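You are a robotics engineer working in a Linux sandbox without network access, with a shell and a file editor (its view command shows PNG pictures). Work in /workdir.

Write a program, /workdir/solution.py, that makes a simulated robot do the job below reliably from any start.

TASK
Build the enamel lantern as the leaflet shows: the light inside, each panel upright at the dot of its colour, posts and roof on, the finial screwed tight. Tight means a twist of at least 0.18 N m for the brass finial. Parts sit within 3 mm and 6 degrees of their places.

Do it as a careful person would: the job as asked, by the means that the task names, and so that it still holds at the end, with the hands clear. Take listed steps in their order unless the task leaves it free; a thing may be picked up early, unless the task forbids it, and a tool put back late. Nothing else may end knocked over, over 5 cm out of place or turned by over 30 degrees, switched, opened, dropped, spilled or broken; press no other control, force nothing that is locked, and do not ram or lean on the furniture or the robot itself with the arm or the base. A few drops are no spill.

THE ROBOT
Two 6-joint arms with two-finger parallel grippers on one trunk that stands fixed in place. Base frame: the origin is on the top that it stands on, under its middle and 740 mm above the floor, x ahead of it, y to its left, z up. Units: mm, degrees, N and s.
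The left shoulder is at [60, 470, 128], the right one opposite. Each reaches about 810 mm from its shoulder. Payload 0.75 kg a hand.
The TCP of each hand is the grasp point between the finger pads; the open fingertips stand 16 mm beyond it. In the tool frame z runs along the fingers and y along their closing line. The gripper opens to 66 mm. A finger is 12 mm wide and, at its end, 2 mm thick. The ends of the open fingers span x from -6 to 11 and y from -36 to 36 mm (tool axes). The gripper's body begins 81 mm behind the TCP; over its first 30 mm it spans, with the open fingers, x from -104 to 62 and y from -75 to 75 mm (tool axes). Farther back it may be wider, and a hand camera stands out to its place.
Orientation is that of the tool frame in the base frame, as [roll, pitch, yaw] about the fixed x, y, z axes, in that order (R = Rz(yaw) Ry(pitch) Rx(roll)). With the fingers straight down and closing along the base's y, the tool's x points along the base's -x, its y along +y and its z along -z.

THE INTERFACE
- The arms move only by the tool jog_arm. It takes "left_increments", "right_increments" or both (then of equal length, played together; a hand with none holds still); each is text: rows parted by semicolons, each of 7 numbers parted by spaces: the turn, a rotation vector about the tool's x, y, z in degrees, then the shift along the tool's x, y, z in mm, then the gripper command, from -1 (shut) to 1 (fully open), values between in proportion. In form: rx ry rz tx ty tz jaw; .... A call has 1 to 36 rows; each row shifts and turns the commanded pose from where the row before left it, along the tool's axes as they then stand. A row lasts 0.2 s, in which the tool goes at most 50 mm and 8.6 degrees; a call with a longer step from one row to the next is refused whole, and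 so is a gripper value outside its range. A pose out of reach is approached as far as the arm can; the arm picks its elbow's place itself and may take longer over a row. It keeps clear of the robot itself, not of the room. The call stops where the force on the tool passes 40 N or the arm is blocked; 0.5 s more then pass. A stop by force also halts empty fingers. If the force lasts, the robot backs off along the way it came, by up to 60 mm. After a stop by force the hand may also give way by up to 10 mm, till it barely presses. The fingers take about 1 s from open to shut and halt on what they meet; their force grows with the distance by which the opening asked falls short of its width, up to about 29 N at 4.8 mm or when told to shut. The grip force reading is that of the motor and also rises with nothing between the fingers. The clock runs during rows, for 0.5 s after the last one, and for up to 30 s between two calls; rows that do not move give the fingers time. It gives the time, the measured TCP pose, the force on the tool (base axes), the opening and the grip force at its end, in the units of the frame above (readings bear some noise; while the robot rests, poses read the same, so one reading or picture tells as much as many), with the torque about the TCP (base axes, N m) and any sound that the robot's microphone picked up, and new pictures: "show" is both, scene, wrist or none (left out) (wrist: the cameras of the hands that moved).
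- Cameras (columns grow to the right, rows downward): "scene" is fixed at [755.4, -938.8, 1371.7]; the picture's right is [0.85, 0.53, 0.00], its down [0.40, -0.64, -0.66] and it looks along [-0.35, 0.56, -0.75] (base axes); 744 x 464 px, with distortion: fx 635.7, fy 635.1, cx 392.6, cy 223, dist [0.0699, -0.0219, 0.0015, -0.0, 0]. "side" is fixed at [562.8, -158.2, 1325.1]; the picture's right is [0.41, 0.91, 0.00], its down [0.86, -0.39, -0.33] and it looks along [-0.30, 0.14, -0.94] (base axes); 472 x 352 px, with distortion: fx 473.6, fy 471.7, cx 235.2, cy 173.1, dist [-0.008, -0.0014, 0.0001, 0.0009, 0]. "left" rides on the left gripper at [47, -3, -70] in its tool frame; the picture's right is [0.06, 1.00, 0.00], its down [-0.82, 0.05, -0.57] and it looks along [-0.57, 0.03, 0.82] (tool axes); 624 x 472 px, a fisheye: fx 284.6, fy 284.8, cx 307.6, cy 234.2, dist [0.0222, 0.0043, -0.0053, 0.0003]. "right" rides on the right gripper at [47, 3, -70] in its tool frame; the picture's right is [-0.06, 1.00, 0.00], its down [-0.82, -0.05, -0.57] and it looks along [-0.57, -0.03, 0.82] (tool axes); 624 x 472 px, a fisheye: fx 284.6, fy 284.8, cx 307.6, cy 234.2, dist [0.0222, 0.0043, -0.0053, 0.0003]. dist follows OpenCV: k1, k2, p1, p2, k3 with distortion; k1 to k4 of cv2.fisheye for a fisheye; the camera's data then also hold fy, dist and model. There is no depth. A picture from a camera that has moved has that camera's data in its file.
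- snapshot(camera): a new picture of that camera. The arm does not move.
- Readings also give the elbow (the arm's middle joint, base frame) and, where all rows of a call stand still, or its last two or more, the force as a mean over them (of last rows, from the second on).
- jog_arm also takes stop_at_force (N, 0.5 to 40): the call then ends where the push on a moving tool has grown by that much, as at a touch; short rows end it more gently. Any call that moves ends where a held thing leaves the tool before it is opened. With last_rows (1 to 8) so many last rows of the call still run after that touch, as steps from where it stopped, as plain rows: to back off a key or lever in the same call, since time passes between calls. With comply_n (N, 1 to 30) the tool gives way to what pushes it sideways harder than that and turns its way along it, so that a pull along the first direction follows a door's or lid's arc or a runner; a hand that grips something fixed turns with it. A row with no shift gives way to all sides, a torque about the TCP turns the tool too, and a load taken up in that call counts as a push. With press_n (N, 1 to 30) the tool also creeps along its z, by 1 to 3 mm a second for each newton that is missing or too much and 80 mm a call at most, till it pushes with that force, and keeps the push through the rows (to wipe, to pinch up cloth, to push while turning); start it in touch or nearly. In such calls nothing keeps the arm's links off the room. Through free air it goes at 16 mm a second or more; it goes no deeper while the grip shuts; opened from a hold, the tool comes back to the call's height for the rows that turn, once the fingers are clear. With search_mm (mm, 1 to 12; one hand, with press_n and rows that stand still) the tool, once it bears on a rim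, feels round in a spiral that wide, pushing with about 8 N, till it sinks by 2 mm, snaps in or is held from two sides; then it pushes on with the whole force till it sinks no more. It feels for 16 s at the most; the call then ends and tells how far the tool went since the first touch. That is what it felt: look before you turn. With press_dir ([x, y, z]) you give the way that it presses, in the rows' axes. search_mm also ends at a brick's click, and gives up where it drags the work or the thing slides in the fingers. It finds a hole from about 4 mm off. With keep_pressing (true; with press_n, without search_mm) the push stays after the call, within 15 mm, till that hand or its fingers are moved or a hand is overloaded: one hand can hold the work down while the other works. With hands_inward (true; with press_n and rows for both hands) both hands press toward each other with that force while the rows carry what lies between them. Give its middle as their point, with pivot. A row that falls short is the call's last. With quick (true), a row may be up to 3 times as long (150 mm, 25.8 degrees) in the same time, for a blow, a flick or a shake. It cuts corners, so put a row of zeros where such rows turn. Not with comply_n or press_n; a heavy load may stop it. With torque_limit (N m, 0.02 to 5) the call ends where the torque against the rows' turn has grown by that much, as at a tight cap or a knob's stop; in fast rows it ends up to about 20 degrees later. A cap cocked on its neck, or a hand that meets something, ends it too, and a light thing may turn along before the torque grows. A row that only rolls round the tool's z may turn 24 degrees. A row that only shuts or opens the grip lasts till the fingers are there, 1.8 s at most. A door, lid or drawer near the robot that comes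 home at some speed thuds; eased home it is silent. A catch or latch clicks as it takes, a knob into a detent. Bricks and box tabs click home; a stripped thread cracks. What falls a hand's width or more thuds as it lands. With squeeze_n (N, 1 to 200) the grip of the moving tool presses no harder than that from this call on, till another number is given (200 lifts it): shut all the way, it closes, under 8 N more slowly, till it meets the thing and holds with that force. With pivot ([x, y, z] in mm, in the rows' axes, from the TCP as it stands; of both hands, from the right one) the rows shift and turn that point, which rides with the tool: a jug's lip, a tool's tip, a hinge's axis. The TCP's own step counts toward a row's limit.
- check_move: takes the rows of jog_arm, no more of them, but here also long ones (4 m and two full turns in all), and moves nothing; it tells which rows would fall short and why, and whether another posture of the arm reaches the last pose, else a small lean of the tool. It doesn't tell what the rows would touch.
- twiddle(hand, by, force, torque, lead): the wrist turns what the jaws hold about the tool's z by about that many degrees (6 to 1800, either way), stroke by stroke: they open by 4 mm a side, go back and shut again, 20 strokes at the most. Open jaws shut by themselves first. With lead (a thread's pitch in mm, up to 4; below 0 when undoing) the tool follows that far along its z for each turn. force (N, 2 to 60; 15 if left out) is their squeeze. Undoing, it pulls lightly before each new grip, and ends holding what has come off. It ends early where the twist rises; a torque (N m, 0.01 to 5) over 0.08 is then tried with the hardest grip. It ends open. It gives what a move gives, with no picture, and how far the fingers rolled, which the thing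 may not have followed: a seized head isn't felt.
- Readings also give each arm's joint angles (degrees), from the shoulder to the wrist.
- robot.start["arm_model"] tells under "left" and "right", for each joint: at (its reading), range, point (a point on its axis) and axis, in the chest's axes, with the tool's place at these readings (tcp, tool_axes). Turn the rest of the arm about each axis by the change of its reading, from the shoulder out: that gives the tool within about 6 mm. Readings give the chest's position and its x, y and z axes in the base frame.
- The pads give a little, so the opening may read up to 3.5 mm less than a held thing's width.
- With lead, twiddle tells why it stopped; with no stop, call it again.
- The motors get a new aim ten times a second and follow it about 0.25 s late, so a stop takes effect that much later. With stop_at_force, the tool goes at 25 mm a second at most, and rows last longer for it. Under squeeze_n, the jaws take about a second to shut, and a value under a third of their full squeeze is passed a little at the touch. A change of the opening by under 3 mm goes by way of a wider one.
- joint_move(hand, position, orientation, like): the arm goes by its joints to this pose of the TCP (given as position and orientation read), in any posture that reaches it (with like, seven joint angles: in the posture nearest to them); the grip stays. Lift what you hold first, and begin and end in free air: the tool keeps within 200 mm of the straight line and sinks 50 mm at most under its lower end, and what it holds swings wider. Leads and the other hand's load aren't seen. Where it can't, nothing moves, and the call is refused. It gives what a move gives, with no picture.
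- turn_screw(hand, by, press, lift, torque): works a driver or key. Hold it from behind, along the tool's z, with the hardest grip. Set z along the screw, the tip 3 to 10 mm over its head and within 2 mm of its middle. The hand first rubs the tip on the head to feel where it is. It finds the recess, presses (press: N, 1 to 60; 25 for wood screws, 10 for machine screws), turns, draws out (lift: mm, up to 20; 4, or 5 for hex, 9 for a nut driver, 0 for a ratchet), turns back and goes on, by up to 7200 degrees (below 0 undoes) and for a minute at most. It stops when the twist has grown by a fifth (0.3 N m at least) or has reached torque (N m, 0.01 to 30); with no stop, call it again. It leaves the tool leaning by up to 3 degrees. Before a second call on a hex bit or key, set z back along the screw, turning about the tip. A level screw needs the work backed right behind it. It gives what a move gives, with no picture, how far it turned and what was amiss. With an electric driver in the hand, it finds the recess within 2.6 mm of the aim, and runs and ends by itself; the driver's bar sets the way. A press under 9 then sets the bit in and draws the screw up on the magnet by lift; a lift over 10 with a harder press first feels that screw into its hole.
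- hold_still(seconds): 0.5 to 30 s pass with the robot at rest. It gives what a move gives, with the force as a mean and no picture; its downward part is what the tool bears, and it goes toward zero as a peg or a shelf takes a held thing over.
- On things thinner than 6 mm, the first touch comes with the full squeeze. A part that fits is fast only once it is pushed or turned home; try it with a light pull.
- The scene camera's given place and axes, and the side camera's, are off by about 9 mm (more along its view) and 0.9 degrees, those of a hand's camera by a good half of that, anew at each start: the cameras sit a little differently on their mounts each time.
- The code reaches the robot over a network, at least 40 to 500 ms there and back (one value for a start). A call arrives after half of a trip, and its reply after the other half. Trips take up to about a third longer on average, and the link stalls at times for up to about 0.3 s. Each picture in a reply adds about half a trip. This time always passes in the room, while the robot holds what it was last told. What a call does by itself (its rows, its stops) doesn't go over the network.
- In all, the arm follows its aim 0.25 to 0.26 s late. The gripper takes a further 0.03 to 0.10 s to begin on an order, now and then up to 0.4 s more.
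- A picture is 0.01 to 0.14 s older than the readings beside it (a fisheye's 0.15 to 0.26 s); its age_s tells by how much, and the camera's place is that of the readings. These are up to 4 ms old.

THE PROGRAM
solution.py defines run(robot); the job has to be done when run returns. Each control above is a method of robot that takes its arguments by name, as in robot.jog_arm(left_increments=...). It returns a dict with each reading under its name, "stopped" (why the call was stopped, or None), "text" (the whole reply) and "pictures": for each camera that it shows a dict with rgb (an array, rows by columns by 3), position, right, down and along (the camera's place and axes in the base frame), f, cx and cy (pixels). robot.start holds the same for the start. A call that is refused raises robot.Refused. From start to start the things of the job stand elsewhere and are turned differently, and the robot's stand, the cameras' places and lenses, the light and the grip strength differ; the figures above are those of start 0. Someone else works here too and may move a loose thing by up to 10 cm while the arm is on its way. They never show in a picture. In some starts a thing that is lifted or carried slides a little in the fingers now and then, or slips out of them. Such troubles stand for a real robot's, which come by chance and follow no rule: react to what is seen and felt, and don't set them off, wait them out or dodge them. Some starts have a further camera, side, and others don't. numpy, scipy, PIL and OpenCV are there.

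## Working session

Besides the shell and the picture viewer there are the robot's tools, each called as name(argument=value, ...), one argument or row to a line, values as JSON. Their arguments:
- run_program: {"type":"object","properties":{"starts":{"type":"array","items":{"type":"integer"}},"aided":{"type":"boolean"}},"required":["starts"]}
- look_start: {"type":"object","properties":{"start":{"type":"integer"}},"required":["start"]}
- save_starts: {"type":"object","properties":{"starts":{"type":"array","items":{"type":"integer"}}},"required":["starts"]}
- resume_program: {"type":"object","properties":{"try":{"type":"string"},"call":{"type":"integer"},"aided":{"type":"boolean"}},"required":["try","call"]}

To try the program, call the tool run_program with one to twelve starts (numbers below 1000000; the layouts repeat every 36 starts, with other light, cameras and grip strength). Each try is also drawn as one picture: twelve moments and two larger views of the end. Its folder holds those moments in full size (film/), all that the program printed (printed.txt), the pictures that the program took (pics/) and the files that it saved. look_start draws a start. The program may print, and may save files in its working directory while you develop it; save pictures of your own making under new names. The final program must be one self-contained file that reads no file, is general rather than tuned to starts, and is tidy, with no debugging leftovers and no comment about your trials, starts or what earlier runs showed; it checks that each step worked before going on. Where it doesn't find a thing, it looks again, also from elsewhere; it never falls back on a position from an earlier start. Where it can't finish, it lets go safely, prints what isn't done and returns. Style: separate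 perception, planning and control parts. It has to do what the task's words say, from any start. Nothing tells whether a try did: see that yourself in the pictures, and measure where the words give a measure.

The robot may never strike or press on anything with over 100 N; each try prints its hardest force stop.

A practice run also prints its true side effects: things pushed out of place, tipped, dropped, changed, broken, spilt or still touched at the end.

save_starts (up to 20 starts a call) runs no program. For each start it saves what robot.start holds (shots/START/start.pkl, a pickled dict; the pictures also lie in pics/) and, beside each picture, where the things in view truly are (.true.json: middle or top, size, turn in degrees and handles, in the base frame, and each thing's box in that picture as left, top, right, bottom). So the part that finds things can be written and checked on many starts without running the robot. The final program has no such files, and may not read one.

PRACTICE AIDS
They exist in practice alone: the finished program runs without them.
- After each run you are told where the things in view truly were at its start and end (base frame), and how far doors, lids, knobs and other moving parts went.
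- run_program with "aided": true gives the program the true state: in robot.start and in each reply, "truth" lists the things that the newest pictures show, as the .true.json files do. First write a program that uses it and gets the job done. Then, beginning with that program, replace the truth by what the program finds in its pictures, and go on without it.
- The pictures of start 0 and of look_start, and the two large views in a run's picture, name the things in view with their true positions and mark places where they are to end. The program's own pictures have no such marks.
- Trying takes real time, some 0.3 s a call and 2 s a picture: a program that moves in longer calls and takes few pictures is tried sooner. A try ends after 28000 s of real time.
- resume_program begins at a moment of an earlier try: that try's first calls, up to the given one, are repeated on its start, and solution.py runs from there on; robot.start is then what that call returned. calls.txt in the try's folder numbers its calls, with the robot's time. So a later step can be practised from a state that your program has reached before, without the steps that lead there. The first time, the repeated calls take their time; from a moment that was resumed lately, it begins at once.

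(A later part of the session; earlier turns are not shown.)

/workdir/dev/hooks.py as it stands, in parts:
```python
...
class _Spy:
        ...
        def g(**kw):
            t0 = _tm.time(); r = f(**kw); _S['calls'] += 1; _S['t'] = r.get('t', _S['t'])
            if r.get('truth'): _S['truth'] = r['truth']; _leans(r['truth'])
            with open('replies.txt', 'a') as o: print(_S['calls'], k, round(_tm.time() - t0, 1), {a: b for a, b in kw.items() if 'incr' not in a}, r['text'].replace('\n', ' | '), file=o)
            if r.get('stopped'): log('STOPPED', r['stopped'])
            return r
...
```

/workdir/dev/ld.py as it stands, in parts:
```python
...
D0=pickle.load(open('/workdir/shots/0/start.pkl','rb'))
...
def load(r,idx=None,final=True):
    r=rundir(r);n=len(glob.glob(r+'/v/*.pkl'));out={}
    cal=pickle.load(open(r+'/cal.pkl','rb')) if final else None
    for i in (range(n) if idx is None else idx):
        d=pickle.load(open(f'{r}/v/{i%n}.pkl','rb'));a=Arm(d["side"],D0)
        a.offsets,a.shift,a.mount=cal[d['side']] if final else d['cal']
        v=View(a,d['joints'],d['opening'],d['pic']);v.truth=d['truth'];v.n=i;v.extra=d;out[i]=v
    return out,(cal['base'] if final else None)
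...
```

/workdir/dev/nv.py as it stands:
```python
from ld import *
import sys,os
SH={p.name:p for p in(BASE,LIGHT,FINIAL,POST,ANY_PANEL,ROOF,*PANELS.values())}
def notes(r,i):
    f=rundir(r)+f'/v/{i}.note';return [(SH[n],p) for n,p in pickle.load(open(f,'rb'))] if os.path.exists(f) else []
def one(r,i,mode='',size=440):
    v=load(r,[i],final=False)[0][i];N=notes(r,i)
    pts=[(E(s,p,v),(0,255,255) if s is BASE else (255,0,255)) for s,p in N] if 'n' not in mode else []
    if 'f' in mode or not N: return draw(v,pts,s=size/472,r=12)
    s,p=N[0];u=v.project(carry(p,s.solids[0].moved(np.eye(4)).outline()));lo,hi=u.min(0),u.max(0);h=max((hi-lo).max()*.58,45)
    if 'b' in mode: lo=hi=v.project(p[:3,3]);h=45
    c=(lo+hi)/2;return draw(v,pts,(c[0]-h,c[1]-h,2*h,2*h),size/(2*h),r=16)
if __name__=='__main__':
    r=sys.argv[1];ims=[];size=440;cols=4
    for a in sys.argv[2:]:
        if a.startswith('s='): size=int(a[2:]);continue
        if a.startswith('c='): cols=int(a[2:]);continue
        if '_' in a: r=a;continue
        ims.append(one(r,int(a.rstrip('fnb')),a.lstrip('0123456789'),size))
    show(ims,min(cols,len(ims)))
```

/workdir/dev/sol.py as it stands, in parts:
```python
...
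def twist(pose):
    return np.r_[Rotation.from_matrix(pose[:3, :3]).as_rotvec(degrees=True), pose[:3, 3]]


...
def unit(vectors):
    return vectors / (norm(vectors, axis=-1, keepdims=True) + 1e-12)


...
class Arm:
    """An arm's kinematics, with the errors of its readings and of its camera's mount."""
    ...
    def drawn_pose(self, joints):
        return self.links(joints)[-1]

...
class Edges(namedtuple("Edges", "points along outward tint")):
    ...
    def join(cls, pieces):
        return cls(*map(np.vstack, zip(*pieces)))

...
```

View /workdir/pics/m.png

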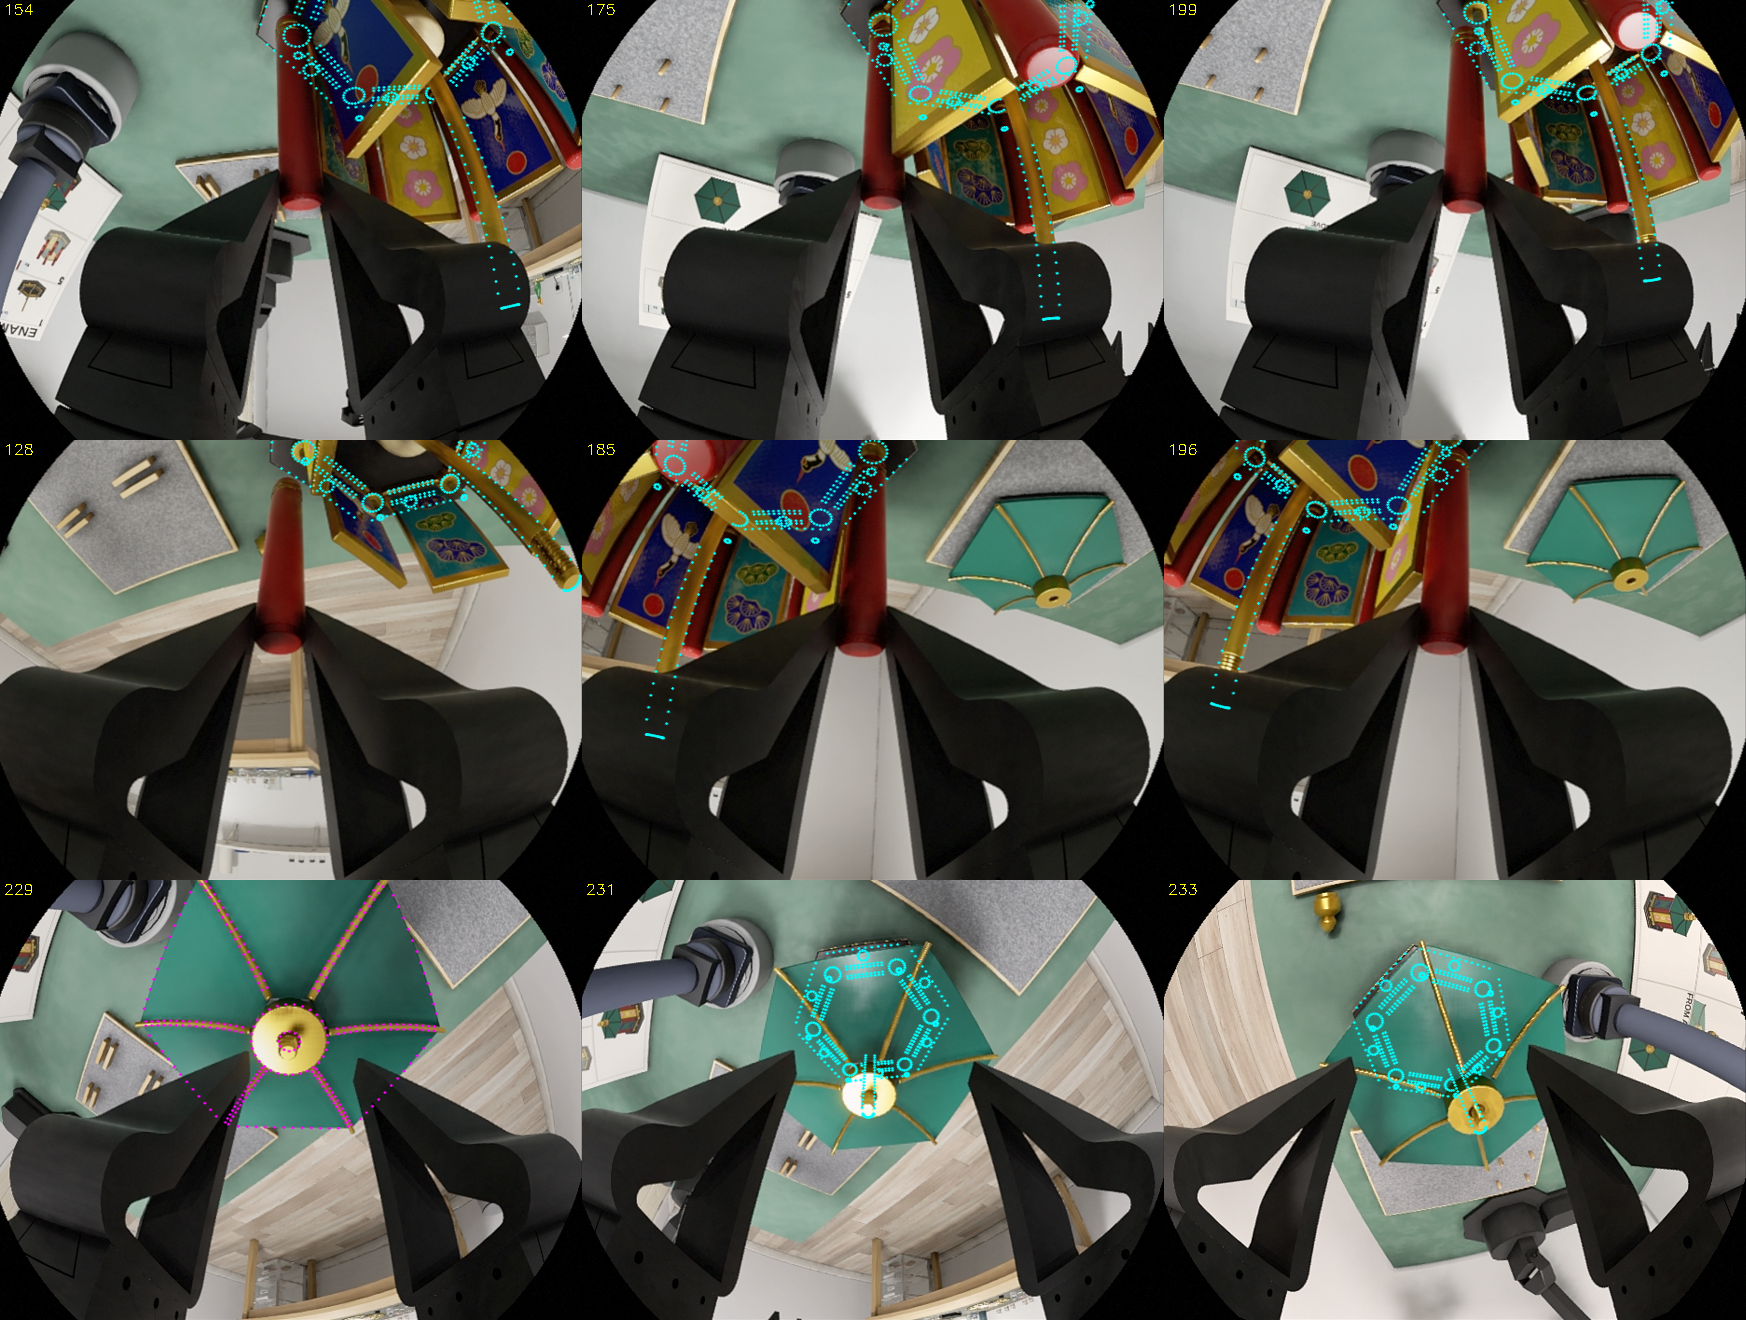

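```bash
cd /workdir/dev; grep -v "base\|LEANS\|^ " ../runs/029_start39/log.txt | sed -n 3,12p | cut -c1-150; grep -A1 -B1 "tried" ../runs/029_start39/log.txt | grep "tried\|seen" | head -24 | cut -c1-110; echo; grep -A12 -m1 "inspect" ../runs/029_start43/log.txt | cut -c1-150; grep "^3[3-7] " ../runs/029_start43/replies.txt | grep -o "right_opening: [0-9.]*\|right_grasp_force: [0-9.]*" | xargs;  python3 nv.py 029_start39 39f 45f 60f 029_start43 29 38 029_start52 29 029_start57 117f 116f 143f s=380 c=3
```

```text
[26 t95 v25] MARK
[30 t118 v28] inspect light False [ 325.05 -256.15   19.01] [-0.24  0.96  0.15]
[39 t152 v37] inspect light True [ 322.21 -259.18   25.13] [0.36 0.01 0.93]
[41 t165 v38] pick light 0.74 1.14 [ 0.5  -0.34  0.11 -0.32  0.28  0.65]
[42 t170 v38]   at grasp [ 0.08 -0.09 -0.11 -0.49  0.79  0.46]
[44 t174 v39]   held 38.6 0.65 0.94 [-14.12  -0.12  30.19] [-2.27  0.11 -1.89]
[44 t174 v39]  insert light right [ 85.49  20.   113.88 -77.56  33.27 -68.84] 48.03
[45 t179 v40]   held 38.6 0.67 0.96 [-13.81  -0.23  30.87] [-0.91  0.37 -0.23]
[45 t179 v40]    seen [  2.55  -1.2  189.84]
[46 t185 v41]   held 38.6 0.79 0.95 [-13.84  -0.17  30.93] [ 0.02  0.01 -0.06]
[49 t204 v44]    seen [ -0.45  -0.27 172.91]
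[50 t206 v44]    tried [  0.97   0.59 167.29] [-0.7, 1.8, 7.3]
[53 t220 v46]    seen [  0.16   0.2  171.06]
[54 t222 v46]    tried [  2.18   1.02 167.62] [-1.3, 1.9, 6.9]
[56 t229 v47]    seen [  0.72   1.25 174.09]
[57 t231 v47]    tried [  2.46   1.5  168.15] [-0.8, 0.5, 7.8]
[61 t252 v50]    seen [ -0.53  -2.18 173.24]
[62 t254 v50]    tried [  1.67  -1.06 167.62] [0.6, 1.0, 7.5]
[64 t262 v51]    seen [ -0.6    2.12 171.83]
[65 t263 v51]    tried [  1.33   3.14 167.28] [-1.1, 1.7, 6.2]
[71 t296 v56]    seen [ -0.24  -2.36 173.  ]
[72 t298 v56]    tried [  2.38  -1.64 167.73] [0.8, 3.8, 6.4]
[75 t312 v58]    seen [ -2.58   0.36 173.75]
[76 t314 v58]    tried [ -0.49   0.37 167.95] [-0.8, 1.7, 8.4]
[80 t335 v61]    seen [  1.85  -0.11 173.68]
[81 t337 v61]    tried [  4.27  -1.57 163.47] [1.3, 3.0, 2.8]
[94 t400 v69]    seen [ 0.76 -0.08 15.75]
[95 t403 v69]    tried [0.92 0.14 4.95] [4.7, 12.0, 1.7]
[105 t442 v75]    seen [-0.28  0.57 14.62]
[106 t444 v75]    tried [0.16 0.68 4.62] [2.7, 12.8, 0.7]
[117 t487 v82]    seen [ 0.24 -0.51 14.21]
[118 t489 v82]    tried [0.83 1.04 6.59] [5.7, 10.4, 2.4]
[123 t516 v86]    seen [-0.06 -0.4  13.4 ]
[124 t518 v86]    tried [ 0.07 -0.39  3.57] [5.8, 12.7, 0.8]

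[30 t113 v28] inspect light True [ 321.68 -276.23   24.43] [ 0.45 -0.01  0.89]
[32 t123 v29] pick light 0.76 1.16 [-0.67 -0.17  0.14  0.1  -0.63  1.53]
[33 t128 v29]   at grasp [-0.29  0.6  -0.23  4.36  1.34 -0.63]
[34 t133 v29]   at grasp [ 0.48 -0.59  0.33 -3.99 -1.84  1.49]
[35 t138 v29]   at grasp [ 0.05  0.17  0.06 -0.55 -0.34  0.82]
[37 t141 v29] MISHAP the light is not in the fingers
[37 t141 v29] MARK
[40 t153 v31] find lantern [ 0.25 -0.33 -0.05  0.06 -0.37  0.24]
[43 t166 v34] inspect light True [ 346.21 -251.1    18.07] [ 1.    0.02 -0.02]
[46 t176 v37] inspect light True [ 346.16 -251.5    18.18] [ 1.    0.04 -0.01]
[48 t185 v38] pick light 0.51 0.92 [0.6  0.18 0.26 0.   0.43 0.39]
[49 t190 v38]   at grasp [-0.21 -0.09  0.02  0.79  1.61 -0.7 ]
[51 t194 v39]   held 38.7 0.28 0.8 [-14.75   0.14  28.11] [ 0.09 -0.66  0.74]
right_opening: 53.4 right_grasp_force: 1.4 right_opening: 53.0 right_grasp_force: 0.1 right_opening: 53.0 right_grasp_force: 0.1 right_opening: 0.0 right_grasp_force: 23.1 right_opening: 53.3 right_grasp_force: 0.1
```

View /workdir/pics/m.png

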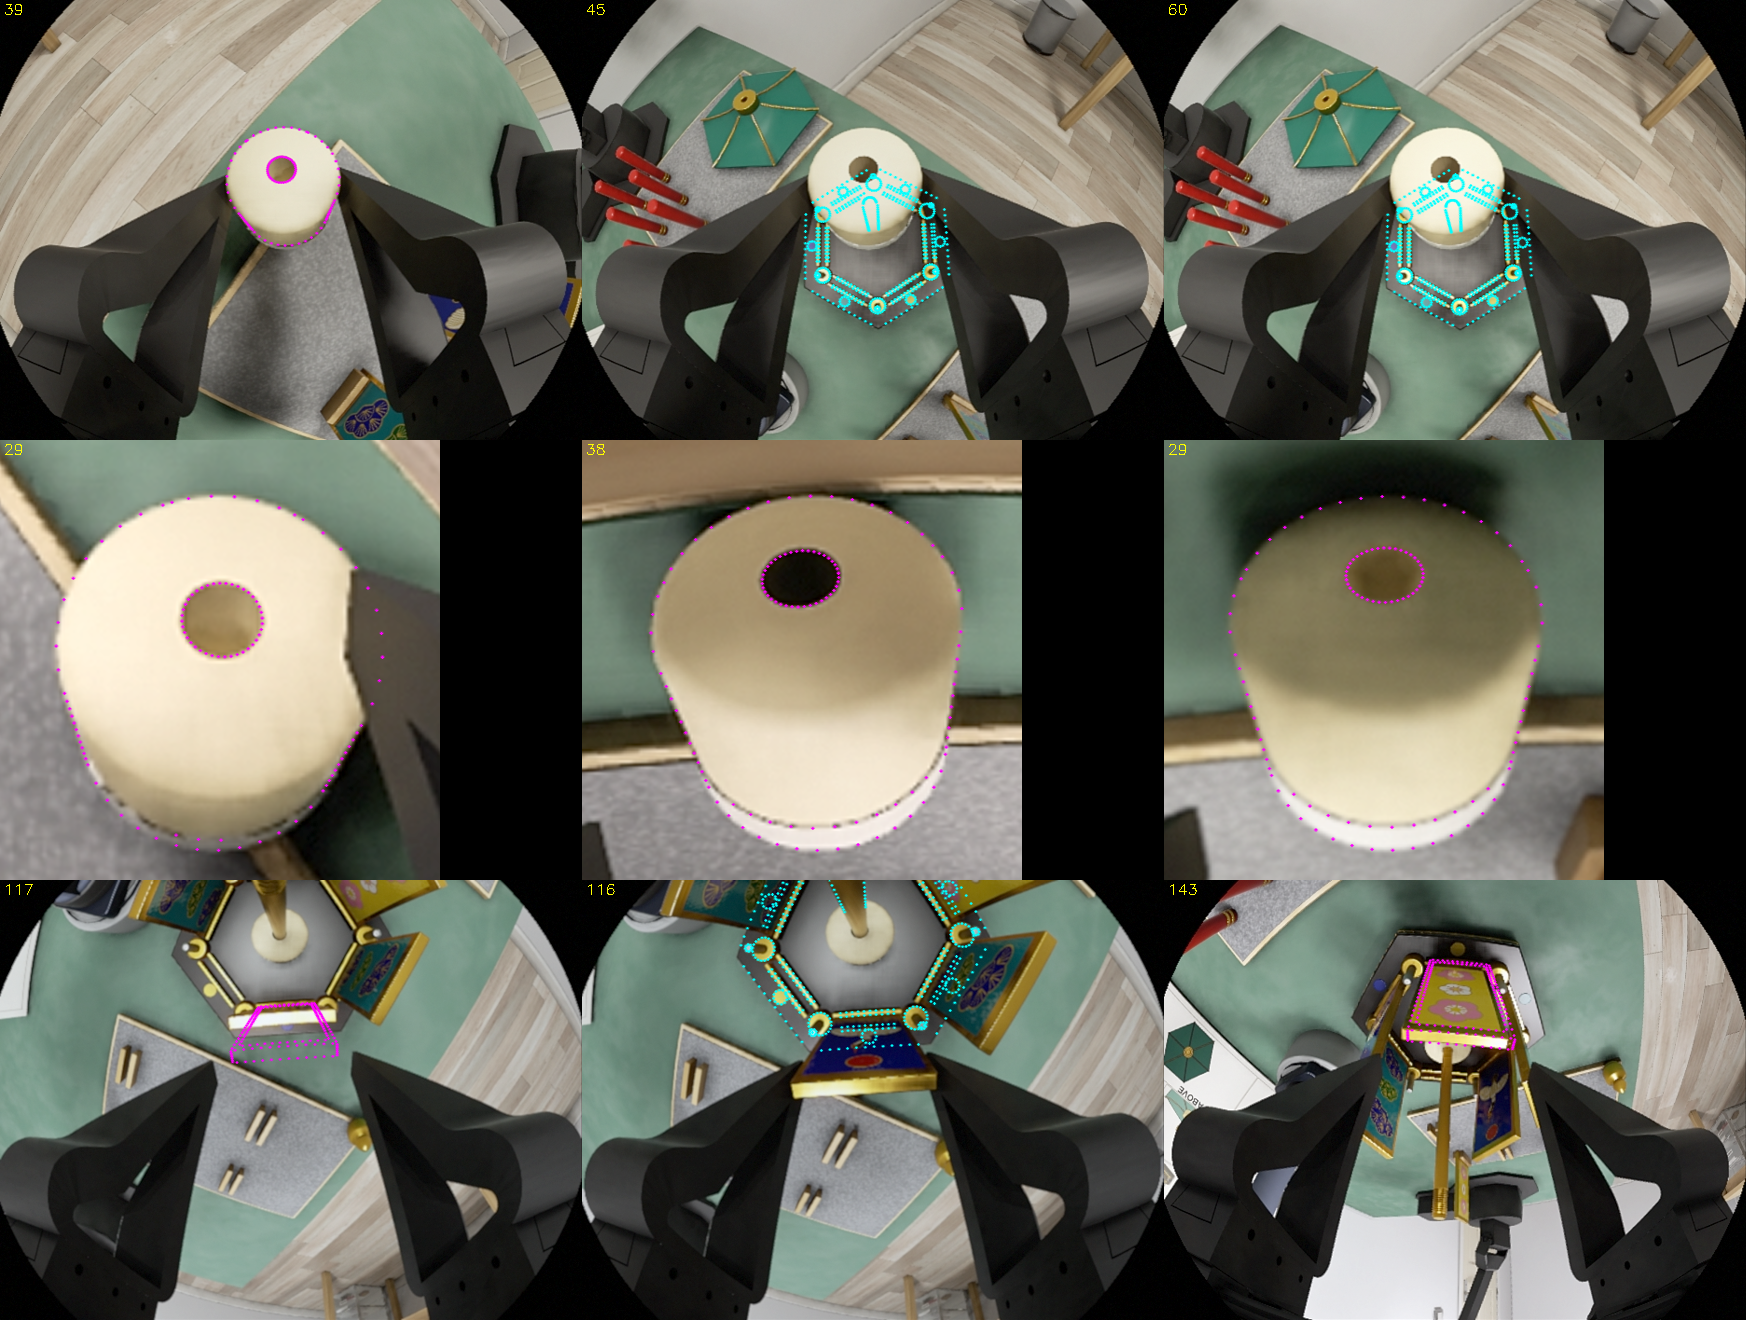

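```bash
cd /workdir/dev; cat > mv.py <<'E'
import numpy as np,sys
np.set_printoptions(precision=2,suppress=True,linewidth=200)
M=np.loadtxt(f'/workdir/runs/{sys.argv[1]}/moves.txt');a,b=map(int,sys.argv[2:4])
for m in M:
    if a<=m[0]<=b: print(int(m[0]),int(m[2]),int(m[3]),'goal',m[11:17],'err',m[17:23]-m[11:17],'slack',m[29:35])
E
python3 mv.py 029_start57 77 84; python3 mv.py 029_start52 102 109; python3 mv.py 029_start43 32 35;  python3 mv.py 029_start36 186 193; sed -n 60,110p src_0/80_fitting.py
```

```text
77 0 15 goal [67.32 29.44 58.25  8.36 94.88 68.04] err [-0.17  1.07 -0.66 -0.34 -0.07 -0.38] slack [ 1. -1.  1. -1. -1. -1.]
78 0 19 goal [67.24 29.74 62.83  8.5  90.18 67.4 ] err [-0.02 -0.4   0.78  0.21 -0.63  0.24] slack [ 1.    1.    1.    0.74 -1.   -1.  ]
79 0 22 goal [67.44 29.69 62.79  8.11 90.17 67.76] err [ 0.02  0.2  -0.23  0.15  0.43 -0.02] slack [ 1.    1.    1.    0.75 -1.   -1.  ]
80 0 22 goal [67.5  29.75 62.64  7.99 90.34 67.67] err [ 0.06  0.14  0.17  0.01 -0.11  0.23] slack [ 1.    1.    1.    0.73 -1.   -1.  ]
81 0 23 goal [67.56 29.39 63.13  7.81 89.86 67.79] err [ 0.04  0.05 -0.74 -0.16  0.48 -0.23] slack [ 1.   1.   1.   0.8 -1.  -1. ]
82 0 22 goal [67.3  29.58 63.04  8.34 89.96 67.44] err [ 0.02 -0.33  0.89 -0.17 -0.65  0.17] slack [ 1.    1.    1.    0.77 -1.   -1.  ]
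83 0 23 goal [67.7  29.47 63.01  7.46 89.93 67.98] err [-0.02  0.31 -0.61  0.15  0.41  0.1 ] slack [ 1.   1.   1.   0.8 -1.  -1. ]
84 0 22 goal [67.33 29.45 63.17  8.36 89.88 67.46] err [ 0.05 -0.2   0.35  0.06 -0.23 -0.13] slack [ 1.    1.    1.    0.79 -1.   -1.  ]
102 0 25 goal [  64.13   42.64   34.85    0.69  103.76 -120.96] err [ 0.04  2.06 -2.56 -0.07  1.14 -0.63] slack [ 1.   -1.    1.    0.99 -1.   -0.98]
103 0 19 goal [  64.25   39.76   45.53    0.54   95.38 -120.64] err [ 0.03 -0.08  0.56  0.04 -0.36  0.66] slack [ 0.66 -1.    1.    1.   -1.    0.81]
104 0 23 goal [  64.08   39.96   44.89    0.76   95.94 -120.76] err [-0.09  0.61 -1.25  0.07  0.81  0.03] slack [ 0.86 -1.    1.    0.98 -1.    0.73]
105 0 22 goal [  63.91   40.2    44.4     1.25   96.36 -120.94] err [ 0.15 -0.38  0.62  0.02 -0.21 -0.17] slack [ 0.85 -1.    1.    0.89 -1.    0.04]
106 0 22 goal [  64.07   40.13   44.53    0.84   96.23 -120.85] err [-0.1   0.37 -0.71 -0.2   0.53 -0.02] slack [ 0.84 -1.    1.    0.97 -1.    0.6 ]
107 0 22 goal [  64.11   40.44   43.94    0.72   96.78 -121.11] err [ 0.15  0.18 -0.38  0.09  0.22  0.16] slack [ 0.83 -1.    1.    0.99 -1.    0.74]
108 0 22 goal [  64.14   40.19   44.38    0.7    96.36 -120.97] err [-0.02  0.04  0.1  -0.05 -0.22  0.25] slack [ 0.81 -1.    1.    0.99 -1.    0.75]
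109 0 22 goal [  63.88   40.39   44.02    1.33   96.72 -121.06] err [-0.08  0.47 -1.69  0.17  1.11  0.05] slack [ 0.84 -1.    1.    0.86 -1.   -0.09]
32 0 11 goal [ 10.96  -3.38 139.02  59.23  48.16  97.89] err [ 0.4  -0.23  0.27  0.06 -0.12 -0.24] slack [ 1.  1.  1.  1. -1. -1.]
33 0 19 goal [ 11.13   1.8  140.33  64.07  44.8   90.1 ] err [ 0.08 -0.03 -0.44  0.45 -0.14 -0.19] slack [ 1.  1.  1.  1. -1. -1.]
34 0 22 goal [ 11.13   1.8  140.33  64.07  44.8   90.1 ] err [ 0.05  0.22  0.35 -0.27  0.21  0.2 ] slack [ 1.  1.  1.  1. -1. -1.]
35 0 23 goal [ 11.13   1.8  140.33  64.07  44.8   90.1 ] err [ 0.04  0.11  0.22  0.56 -0.12 -0.52] slack [ 1.  1.  1.  1. -1. -1.]
186 0 22 goal [ 66.76   5.74 101.46  31.22  44.41 -47.42] err [-0.22 -0.23  0.24 -0.03 -0.07 -0.04] slack [-0.94  1.    1.    1.   -1.   -1.  ]
187 0 24 goal [ 65.56   6.05 101.19  32.2   44.77 -49.  ] err [-0.19  0.13 -0.02 -0.12  0.04 -0.08] slack [-0.88  1.    1.    1.   -1.   -1.  ]
188 0 25 goal [ 65.58   6.03 101.04  32.11  44.96 -48.63] err [-0.01 -0.03 -0.37 -0.01  0.25  0.09] slack [-0.88  1.    1.    1.   -1.   -1.  ]
189 0 24 goal [ 66.4    7.14  97.97  27.08  49.14 -44.4 ] err [ 0.31  0.03 -0.05  0.25  0.08  0.17] slack [-0.92  1.    1.    1.   -1.   -1.  ]
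190 0 25 goal [ 67.02   7.29  97.25  25.42  49.62 -42.25] err [ 0.17 -0.1  -0.04 -0.02  0.17  0.38] slack [-0.96  1.    1.    1.   -1.   -1.  ]
191 0 24 goal [ 67.2    7.41  97.09  24.91  49.64 -41.77] err [ 0.31 -0.2   0.09 -0.    0.01 -0.08] slack [-0.95  1.    1.    1.   -1.   -1.  ]
192 0 24 goal [ 66.85   7.4   96.97  25.47  50.02 -42.38] err [ 0.35  0.12 -0.24 -0.2   0.17  0.35] slack [-0.85  1.    1.    1.   -1.   -1.  ]
193 0 25 goal [ 67.3    7.5   96.77  24.55  49.86 -41.44] err [ 0.05  0.12 -0.14  0.22  0.09 -0.06] slack [-0.95  1.    1.    1.   -1.   -1.  ]
        note('base', view, *([self.thing.part, self.thing.pose] if self.thing else []), shape, fit.pose)
        log('  base', fit.share, fit.support, twist(inv(world.base_pose @ seat) @ fit.pose))
        if fit.share > 0.5 and fit.support > 25:
            world.set_base(fit.pose @ inv(seat))
            return True
        return False

    def preview(self, pose):
        """Looks at the base from this pose of the tool."""
        if not self.see_base(self.hand.arrive(self.router(), pose)):
            raise Trouble("the base is not where it was")

    def straighten(self, panel, hold):
        """Brings a leaning panel upright between the fingers, which stop just short of gripping it."""
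        hand = self.hand
        hand.asked_opening = STRADDLE
        self.preview(way_down(panel.pose @ hold)[0])
        hand.run_in(way_down(panel.pose @ hold))
        for gap in (8, 11.5, 15, 24):
            hand.set_opening(gap + 10 * abs(hold[2, 1]))
        hand.slide([shifted(hand.pose, RUN_UP * Z)], 5)

    def set_down(self, way, spin):
        """Stands the load at the end of a way, or on the tray if there is one."""
        hand, thing = self.hand, self.thing
        spin = plan_delivery(hand.arm, self.world, thing, self.held, hand.joints, way, spin)
        if spin is None:
            raise Trouble(f"the {thing} cannot be set down as it is held")
        self.see_load(hand.arrive(self.router(), way[0] @ spin @ inv(self.held)))
        for level in (TRAY_TOP, 0):
            hand.slide([shifted(way[-1], (level - 5) * Z) @ spin @ inv(self.held)], 2.5, touching=True)
            pose = hand.pose @ self.held
            log('  set down', level, pose[:3, 3])
            if pose[2, 3] > level - 2:
                break
        hand.set_opening(thing.part.width + 14)
        thing.pose, self.thing = levelled(pose), None
        hand.slide([shifted(hand.pose, RUN_UP * Z)], 5)

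    def over_seat(self, offset):
        """The tool's pose that puts the load at this offset from its seat."""
        return self.world.base_pose @ self.seat @ frame(position=offset) @ self.spin @ inv(self.held)

    def offset(self):
        """How far the load is from its seat."""
        return (inv(self.world.base_pose @ self.seat) @ self.hand.pose @ self.held)[:3, 3]

    def see_both(self, view):
        self.see_load(view)
        if self.thing.part is not ROOF and not self.see_base(view):
            raise Trouble("the base is not where it was")
```

```bash
cd /workdir/dev; cat > t57.py <<'E'
from ld import *
A={1:Arm('right',D0),-1:Arm('left',D0)}
for f in sorted(glob.glob('/workdir/runs/029*/moves.txt')):
    M=np.loadtxt(f);P=[];E=[];JP=[]
    for m in M:
        a=A[int(m[1])];g,j=a.drawn_pose(m[11:17]),a.drawn_pose(m[17:23])
        r=unit((g[:3,3]-a.shoulder)*[1,1,0]);B=np.c_[r,np.cross(Z,r),Z]
        w=lambda p:p[:3,3]-199.5*p[:3,2]
        E.append(np.r_[(j[:3,3]-g[:3,3])@B,(g[:3,:3]@twist(inv(g)@j)[:3])@B,(w(j)-w(g))@B])
    E=np.array(E);J=M[:,17:23]-M[:,11:17]
    rep=[k for k in range(2,len(M)) if not M[k-2:k+1,2].any() and M[k,3]>18 and abs(M[k,11:17]-M[k-1,11:17]).max()<2.5 and abs(M[k-2,11:17]-M[k-1,11:17]).max()<7]
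    rr=[k for k in rep if k-1 in rep];rr=np.array(rr)
    print(f.split('/')[-2],len(rep),len(rr),'sd',E[rep].std(0),'lag1',np.array([np.corrcoef(E[rr,i],E[rr-1,i])[0,1] for i in range(9)]))
    print('       joints sd',J[rep].std(0),'lag1',np.array([np.corrcoef(J[rr,i],J[rr-1,i])[0,1] for i in range(6)]))
E
python3 t57.py; grep "^8[0-2] " ../runs/029_start57/replies.txt | cut -c1-700
```

```text
029_start36 47 28 sd [0.59 1.33 1.05 0.17 0.17 0.24 0.86 1.07 1.  ] lag1 [-0.19  0.67 -0.1  -0.09 -0.57 -0.37 -0.51  0.51 -0.09]
       joints sd [0.15 0.17 0.31 0.2  0.3  0.27] lag1 [ 0.49 -0.5  -0.46 -0.38 -0.53 -0.4 ]
029_start39 44 27 sd [0.83 0.79 1.28 0.2  0.22 0.17 1.   0.81 1.2 ] lag1 [-0.55 -0.4  -0.49 -0.62 -0.61 -0.33 -0.4  -0.18 -0.49]
       joints sd [0.11 0.21 0.36 0.2  0.29 0.26] lag1 [-0.22 -0.25 -0.34 -0.59 -0.36 -0.43]
029_start43 39 22 sd [0.38 0.5  0.76 0.19 0.17 0.17 0.67 0.51 0.78] lag1 [-0.59 -0.34 -0.41 -0.62 -0.42 -0.5  -0.44 -0.01 -0.34]
       joints sd [0.07 0.13 0.23 0.22 0.24 0.23] lag1 [ 0.25 -0.4  -0.46 -0.41 -0.37 -0.15]
029_start52 52 34 sd [0.81 0.92 1.24 0.16 0.18 0.21 0.91 0.92 1.24] lag1 [-0.41 -0.39 -0.58 -0.22 -0.53 -0.6  -0.53 -0.3  -0.58]
       joints sd [0.11 0.22 0.46 0.19 0.32 0.26] lag1 [-0.29 -0.36 -0.32 -0.34 -0.37 -0.54]
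029_start57 30 22 sd [0.7  0.55 1.56 0.15 0.16 0.18 0.74 0.68 1.57] lag1 [-0.71  0.11 -0.65 -0.43 -0.31 -0.38 -0.58 -0.3  -0.64]
       joints sd [0.09 0.18 0.39 0.15 0.3  0.2 ] lag1 [-0.35 -0.6  -0.75 -0.44 -0.62 -0.3 ]
029_start58 39 24 sd [0.63 0.64 1.25 0.17 0.22 0.17 0.99 0.63 1.12] lag1 [-0.12 -0.46 -0.85 -0.64 -0.83 -0.34 -0.4  -0.48 -0.81]
       joints sd [0.08 0.22 0.31 0.21 0.27 0.19] lag1 [-0.36 -0.49 -0.36 -0.75 -0.52 -0.53]
80 jog_arm 8.7 {'show': 'wrist'} t: 330.0 | left_position: [295.2, 430.2, 263.9] | left_orientation: [179.5, 0.4, 120.1] | left_force: [0.7, 0.3, 0.3] | left_mean force: [-0.04, -0.02, -0.03] | left_ft_torque: [0.03, -0.03, -0.04] | left_opening: 65.9 | left_grasp_force: 0.1 | left_joint angles: [9.6, -22.8, 0.0, 106.0, 0.0, 96.2, -50.3] | left_elbow: [1.9, 479.2, 426.9] | right_position: [221.9, -5.5, 146.8] | right_orientation: [179.7, -8.5, 179.5] | right_force: [1.7, 3.9, 2.3] | right_mean force: [1.05, 2.1, 1.06] | right_ft_torque: [-0.07, 0.05, -0.06] | right_opening: 45.2 | right_grasp_force: 33.0 | right_joint angles: [67.5, 30.0, 0.0, 62.6, 8.0, 90.3, 67.9] | right_elbow: [138.8, -2
81 jog_arm 9.5 {'show': 'wrist'} t: 336.5 | left_position: [295.2, 430.2, 263.9] | left_orientation: [179.5, 0.4, 120.1] | left_force: [-0.4, -0.7, 0.2] | left_mean force: [-0.16, -0.05, 0.06] | left_ft_torque: [0.0, 0.01, 0.02] | left_opening: 65.9 | left_grasp_force: 0.2 | left_joint angles: [9.6, -22.8, 0.0, 106.0, 0.0, 96.2, -50.3] | left_elbow: [1.9, 479.2, 426.9] | right_position: [223.0, -5.0, 152.5] | right_orientation: [179.1, -7.9, 180.0] | right_force: [0.7, 1.9, 2.9] | right_mean force: [1.14, 1.33, 2.29] | right_ft_torque: [-0.08, 0.08, -0.09] | right_opening: 45.2 | right_grasp_force: 32.5 | right_joint angles: [67.6, 29.6, 0.0, 62.2, 7.7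, 90.5, 67.5] | right_elbow: [134.9, -28
82 jog_arm 9.0 {'show': 'wrist'} t: 342.8 | left_position: [295.2, 430.2, 263.9] | left_orientation: [179.5, 0.4, 120.1] | left_force: [-0.4, -0.6, -0.3] | left_mean force: [-0.22, -0.03, 0.09] | left_ft_torque: [0.01, 0.02, 0.0] | left_opening: 65.9 | left_grasp_force: 0.0 | left_joint angles: [9.6, -22.8, 0.0, 106.0, 0.0, 96.2, -50.3] | left_elbow: [1.9, 479.2, 426.9] | right_position: [222.7, -7.0, 146.5] | right_orientation: [179.2, -8.5, 179.5] | right_force: [-0.4, -1.0, -0.3] | right_mean force: [0.15, -0.15, 0.66] | right_ft_torque: [0.02, -0.06, -0.09] | right_opening: 45.2 | right_grasp_force: 33.0 | right_joint angles: [67.3, 29.4, 0.0, 63.7, 8.2, 89.5, 67.5] | right_elbow: [138.0
```

```bash
cd /workdir/dev; for c in 185 186 187 188 189 190 191 192 193; do grep "^$c " ../runs/029_start36/replies.txt | grep -o "left_position: [^|]*\|left_mean force: [^|]*" | xargs; done; python3 nv.py 029_start36 123fn 124fn 125fn 126fn 127fn 131fn s=440 c=3
```

```text
left_position: [172.6, 2.0, 193.8] left_mean force: [0.76, -0.48, 3.15]
left_position: [183.3, 4.5, 175.9] left_mean force: [-0.17, -1.09, 3.32]
left_position: [191.3, 4.5, 174.4] left_mean force: [-0.24, 0.35, 1.62]
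left_position: [189.4, 3.1, 178.8] left_mean force: [-0.12, -0.94, 2.93]
left_position: [185.1, 4.0, 176.5] left_mean force: [-1.41, -0.26, 4.28]
left_position: [185.1, 3.9, 178.1] left_mean force: [-1.74, -0.59, 4.07]
left_position: [183.9, 3.3, 177.9] left_mean force: [-2.19, -0.59, 4.35]
left_position: [185.4, 2.9, 178.0] left_mean force: [-2.54, -0.75, 4.55]
left_position: [185.9, 2.1, 177.5] left_mean force: [-3.12, -0.69, 4.73]
```

View /workdir/pics/m.png

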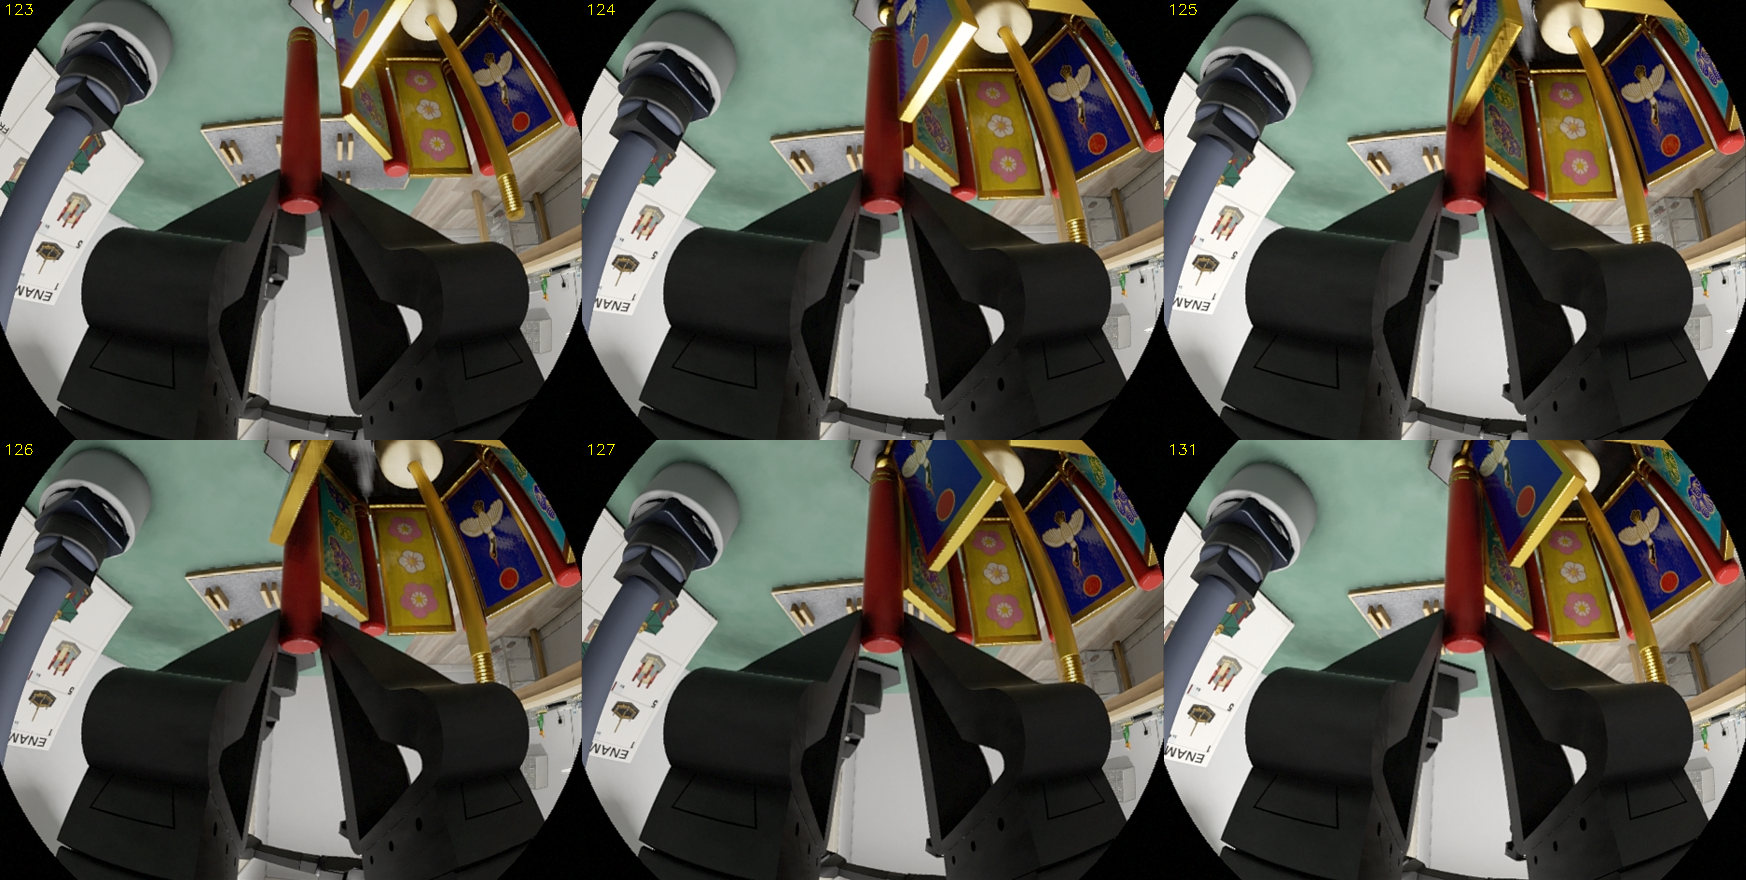

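```bash
cd /workdir/dev; cat > tr.py <<'E'
import pickle,sys,numpy as np
r=sys.argv[1]
for i in sys.argv[3:]:
    d=pickle.load(open(f'/workdir/runs/{r}/v/{i}.pkl','rb'));T=d['truth'];T=T['things'] if isinstance(T,dict) else T
    print(i,'; '.join(f"{t['name'].split()[0]} {t['centre']} y{t['yaw']:.0f} t{t['tilt']}" for t in T if any(k in t['name'] for k in sys.argv[2].split(','))).replace('.0',''))
E
python3 tr.py 029_start36 base,blue,teal,post 124 125 126 127 131 | sed 's/red \[[49][0-9], [^;]*;//g' | cut -c1-420
```

```text
124 lantern [252, 6, 94] y-56 t0; blue [201, 32, 75] y-116 t0; teal [204, -25, 75] y-56 t0; blue [304, -19, 75] y63 t0; teal [299, 38, 75] y124 t0; red [288, -49, 83] y-25 t0; red [223, -53, 83] y49 t0; red [182, 3, 110] y-176 t0; red [318, 11, 83] y-175 t0; red [281, 65, 83] y-101 t0; red [40, 315, 63] y90 t0
125 lantern [252, 6, 94] y-56 t0; blue [199, 32, 75] y-116 t1; teal [205, -25, 75] y-57 t0; blue [304, -19, 75] y63 t0; teal [299, 38, 75] y124 t0; red [288, -49, 83] y-25 t0; red [223, -53, 83] y49 t0; red [189, 3, 109] y-176 t0; red [318, 11, 83] y-175 t0; red [281, 65, 83] y-101 t0; red [40, 315, 63] y90 t0
126 lantern [252, 6, 94] y-56 t0; blue [196, 35, 75] y-116 t7; teal [205, -25, 75] y-57 t0; blue [304, -19, 75] y63 t0; teal [299, 38, 75] y124 t0; red [288, -49, 83] y-25 t0; red [223, -53, 83] y49 t0; red [187, 1, 113] y-176 t0; red [318, 11, 83] y-175 t0; red [281, 65, 83] y-101 t0; red [40, 315, 63] y90 t0
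127 lantern [252, 6, 94] y-56 t0; blue [208, 29, 75] y-116 t8; teal [205, -25, 75] y-57 t0; blue [304, -19, 75] y63 t0; teal [299, 38, 75] y124 t0; red [288, -49, 83] y-25 t0; red [223, -53, 83] y49 t0; red [185, 7, 111] y-176 t4; red [318, 10, 83] y-175 t0; red [281, 65, 83] y-101 t0; red [40, 315, 63] y90 t0
131 lantern [252, 6, 94] y-56 t0; blue [209, 29, 75] y-116 t9; teal [205, -26, 75] y-57 t0; blue [304, -19, 75] y63 t0; teal [300, 38, 75] y124 t0; red [289, -49, 83] y-25 t0; red [223, -53, 83] y49 t0; red [186, 6, 113] y-175 t6; red [318, 10, 83] y-175 t0; red [281, 65, 83] y-101 t0; red [40, 315, 63] y90 t0
```

```bash
cd /workdir/dev; grep -A36 "pick roof" ../runs/029_start52/log.txt | cut -c1-130; grep -A16 "pick roof" ../runs/029_start43/log.txt | cut -c1-130; python3 tr.py 029_start52 base,roof 227 228 229 230 231 232 233 234 235 236 237; python3 nv.py 029_start52 228f 230f 234f 029_start43 225f s=440 c=2
```

```text
[339 t1381 v227] pick roof 1.39 0.98 [ 0.29  0.08  0.98  2.03  2.06 -3.28]
[340 t1386 v227]   at grasp [-0.01 -0.03  0.15 -0.31 -0.92  0.33]
[342 t1390 v228]   wider 0.8 0.01 0.83 0.05 [-0.56  0.22 -0.21  0.19  0.06 -0.57]
[342 t1390 v228]   held 31.9 0.8 0.01 [-6.74  0.28 49.59] [0.42 0.07 0.19]
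[342 t1390 v228]  insert roof left [ 64.26  19.25  75.77  12.13  75.25 128.76] 14.65
[343 t1397 v229]   wider 0.7 0.03 0.71 0.06 [-0.02  0.23  0.13  0.11 -0.34 -0.63]
[343 t1397 v229]   held 31.9 0.7 0.03 [-6.48  0.56 52.08] [-0.27 -0.34 -2.35]
[343 t1397 v229]    seen [ 0.45 -4.08 73.87]
[344 t1403 v230]   wider 0.71 0.02 0.7 0.04 [-0.08 -0.13  0.44  0.13  0.03 -0.22]
[344 t1403 v230]   held 31.9 0.71 0.02 [-6.81  0.69 52.65] [-0.05 -0.12 -0.64]
[344 t1403 v230]    seen [ 1.16  2.46 56.28]
[345 t1409 v231]   wider 0.72 0.03 0.73 0.03 [ 0.39 -0.04 -0.16  0.    0.3  -0.58]
[345 t1409 v231]   held 31.9 0.72 0.03 [-6.55  0.77 52.93] [ 0.43 -0.06 -0.21]
[345 t1409 v231]    seen [ 0.92 -0.35 57.39]
[346 t1416 v232]   wider 0.72 0.05 0.91 0.23 [ 5.    0.3  -1.86 -0.2   3.94 -1.84]
[346 t1416 v232]   held 31.9 0.91 0.23 [-3.    0.79 56.19] [ 5.7   0.31 -2.26]
[346 t1416 v232]    seen [-3.26 -3.86 55.03]
[347 t1423 v233]   wider 0.96 0.28 1.0 0.32 [-1.18 -0.35 -0.43  0.23 -1.14 -0.5 ]
[347 t1423 v233]   held 31.9 0.96 0.28 [-3.07  1.16 56.05] [ 0.27 -0.23  0.13]
[347 t1423 v233]    seen [ 0.11  1.   56.75]
[348 t1425 v233]    tried [ 0.08  0.78 53.93] [4.6, -8.5, 5.8]
[350 t1432 v234]   held 31.9 1.24 0.96 [-7.53  0.16 54.81] [-6.29  0.23  0.57]
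[350 t1432 v234]    seen [ 3.83  1.75 56.31]
[351 t1438 v235]   held 31.9 1.24 0.97 [-7.56  0.15 54.87] [ 0.03  0.06 -0.06]
[351 t1438 v235]    seen [-0.06  1.01 58.34]
[352 t1445 v236]   held 31.9 1.25 0.95 [-7.59  0.16 54.87] [ 0.07 -0.01 -0.  ]
[352 t1445 v236]    seen [ 0.87  0.01 55.65]
[353 t1447 v236]    tried [ 0.54 -0.9  46.46] [4.2, -9.6, 0.9]
[354 t1451 v237]   held 31.9 1.25 0.92 [-8.01  0.28 54.71] [-0.73 -0.13  0.04]
[354 t1451 v237]    seen [ 0.47 -1.45  1.55]
[354 t1451 v237]    home [ 0.47 -1.45  1.55] [2.7, -3.3, 9.8]
[356 t1456 v238]   RELEASED 1.2 0.91 [-0.   -0.82  0.04 -0.29 -0.05  1.58]
[356 t1456 v238] MARK
[363 t1483 v244]   base 0.54 11.71 [-0.02  0.06  0.    1.    0.4   0.91]
[363 t1483 v244]   base 0.68 16.74 [ 0.25 -0.34 -0.57  1.29 -0.18  3.38]
[363 t1483 v244]   base 0.56 14.17 [ 0.03 -0.46  0.15  2.39 -1.07  3.97]
[363 t1483 v244]   base 0.5 11.12 [-0.33  0.   -0.45 -0.12 -1.7   2.82]
[376 t1448 v224] pick roof 1.6 0.98 [-0.02 -0.03 -0.59  0.12 -0.76  0.3 ]
[377 t1452 v224]   at grasp [-0.1  -0.06  0.19 -0.49 -0.55 -0.43]
[379 t1456 v225]   held 32.5 1.47 0.95 [ 4.27  0.31 52.53] [-0.2  -0.12 -0.26]
[379 t1456 v225]  insert roof left [74.49 19.88 70.8   4.06 86.5  26.38] 0.35
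[380 t1462 v226]   held 32.5 1.55 0.99 [ 4.4   0.36 52.44] [ 0.05 -0.03  0.09]
[380 t1462 v226]    seen [-1.71 -0.54 76.64]
[381 t1468 v227]   held 32.5 1.56 1.02 [ 4.4   0.34 52.45] [-0.01 -0.01 -0.01]
[381 t1468 v227]    seen [-0.02  0.33 57.29]
[382 t1470 v227]    tried [ 0.19  0.36 45.87] [3.0, -11.9, 2.2]
[383 t1474 v228]   held 31.9 1.57 0.94 [ 5.16  0.66 52.65] [ 0.43 -0.4  -0.2 ]
[383 t1474 v228]    seen [ 0.11 -0.18  1.47]
[383 t1474 v228]    home [ 0.11 -0.18  1.47] [0.9, -10.1, 3.4]
[385 t1478 v229]   RELEASED 1.53 0.98 [-0.19 -0.04  1.56  0.22 -0.01  1.45]
[385 t1478 v229] MARK
[392 t1505 v235]   base 0.44 10.02 [ 0.17  0.29 -0.5  -0.31  0.29  2.52]
[392 t1505 v235]   base 0.54 9.15 [ 0.16 -0.02  0.   -0.56 -2.76  1.05]
[392 t1505 v235]   base 0.58 10.54 [-0.13 -0.04  0.   -1.24  1.3   1.04]
227 lantern [237, 11, 94] y-26 t0; green [220, 255, 34] y90 t0
228 lantern [237, 11, 94] y-26 t0; green [218, 255, 65] y84 t0
229 lantern [237, 11, 94] y-26 t0; green [240, 8, 221] y-150 t1
230 lantern [237, 11, 94] y-26 t0; green [237, 14, 204] y-151 t0
231 lantern [237, 11, 94] y-26 t0; green [239, 12, 205] y-151 t1
232 lantern [237, 11, 94] y-26 t0; green [239, 11, 205] y-151 t1
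233 lantern [237, 11, 94] y-26 t0; green [239, 14, 207] y-148 t6
234 lantern [237, 11, 94] y-26 t0; green [238, 13, 206] y-148 t6
235 lantern [237, 11, 94] y-26 t0; green [236, 12, 208] y-146 t0
236 lantern [237, 11, 94] y-26 t0; green [238, 12, 206] y-146 t0
237 lantern [237, 11, 94] y-26 t0; green [237, 10, 152] y-146 t0
```

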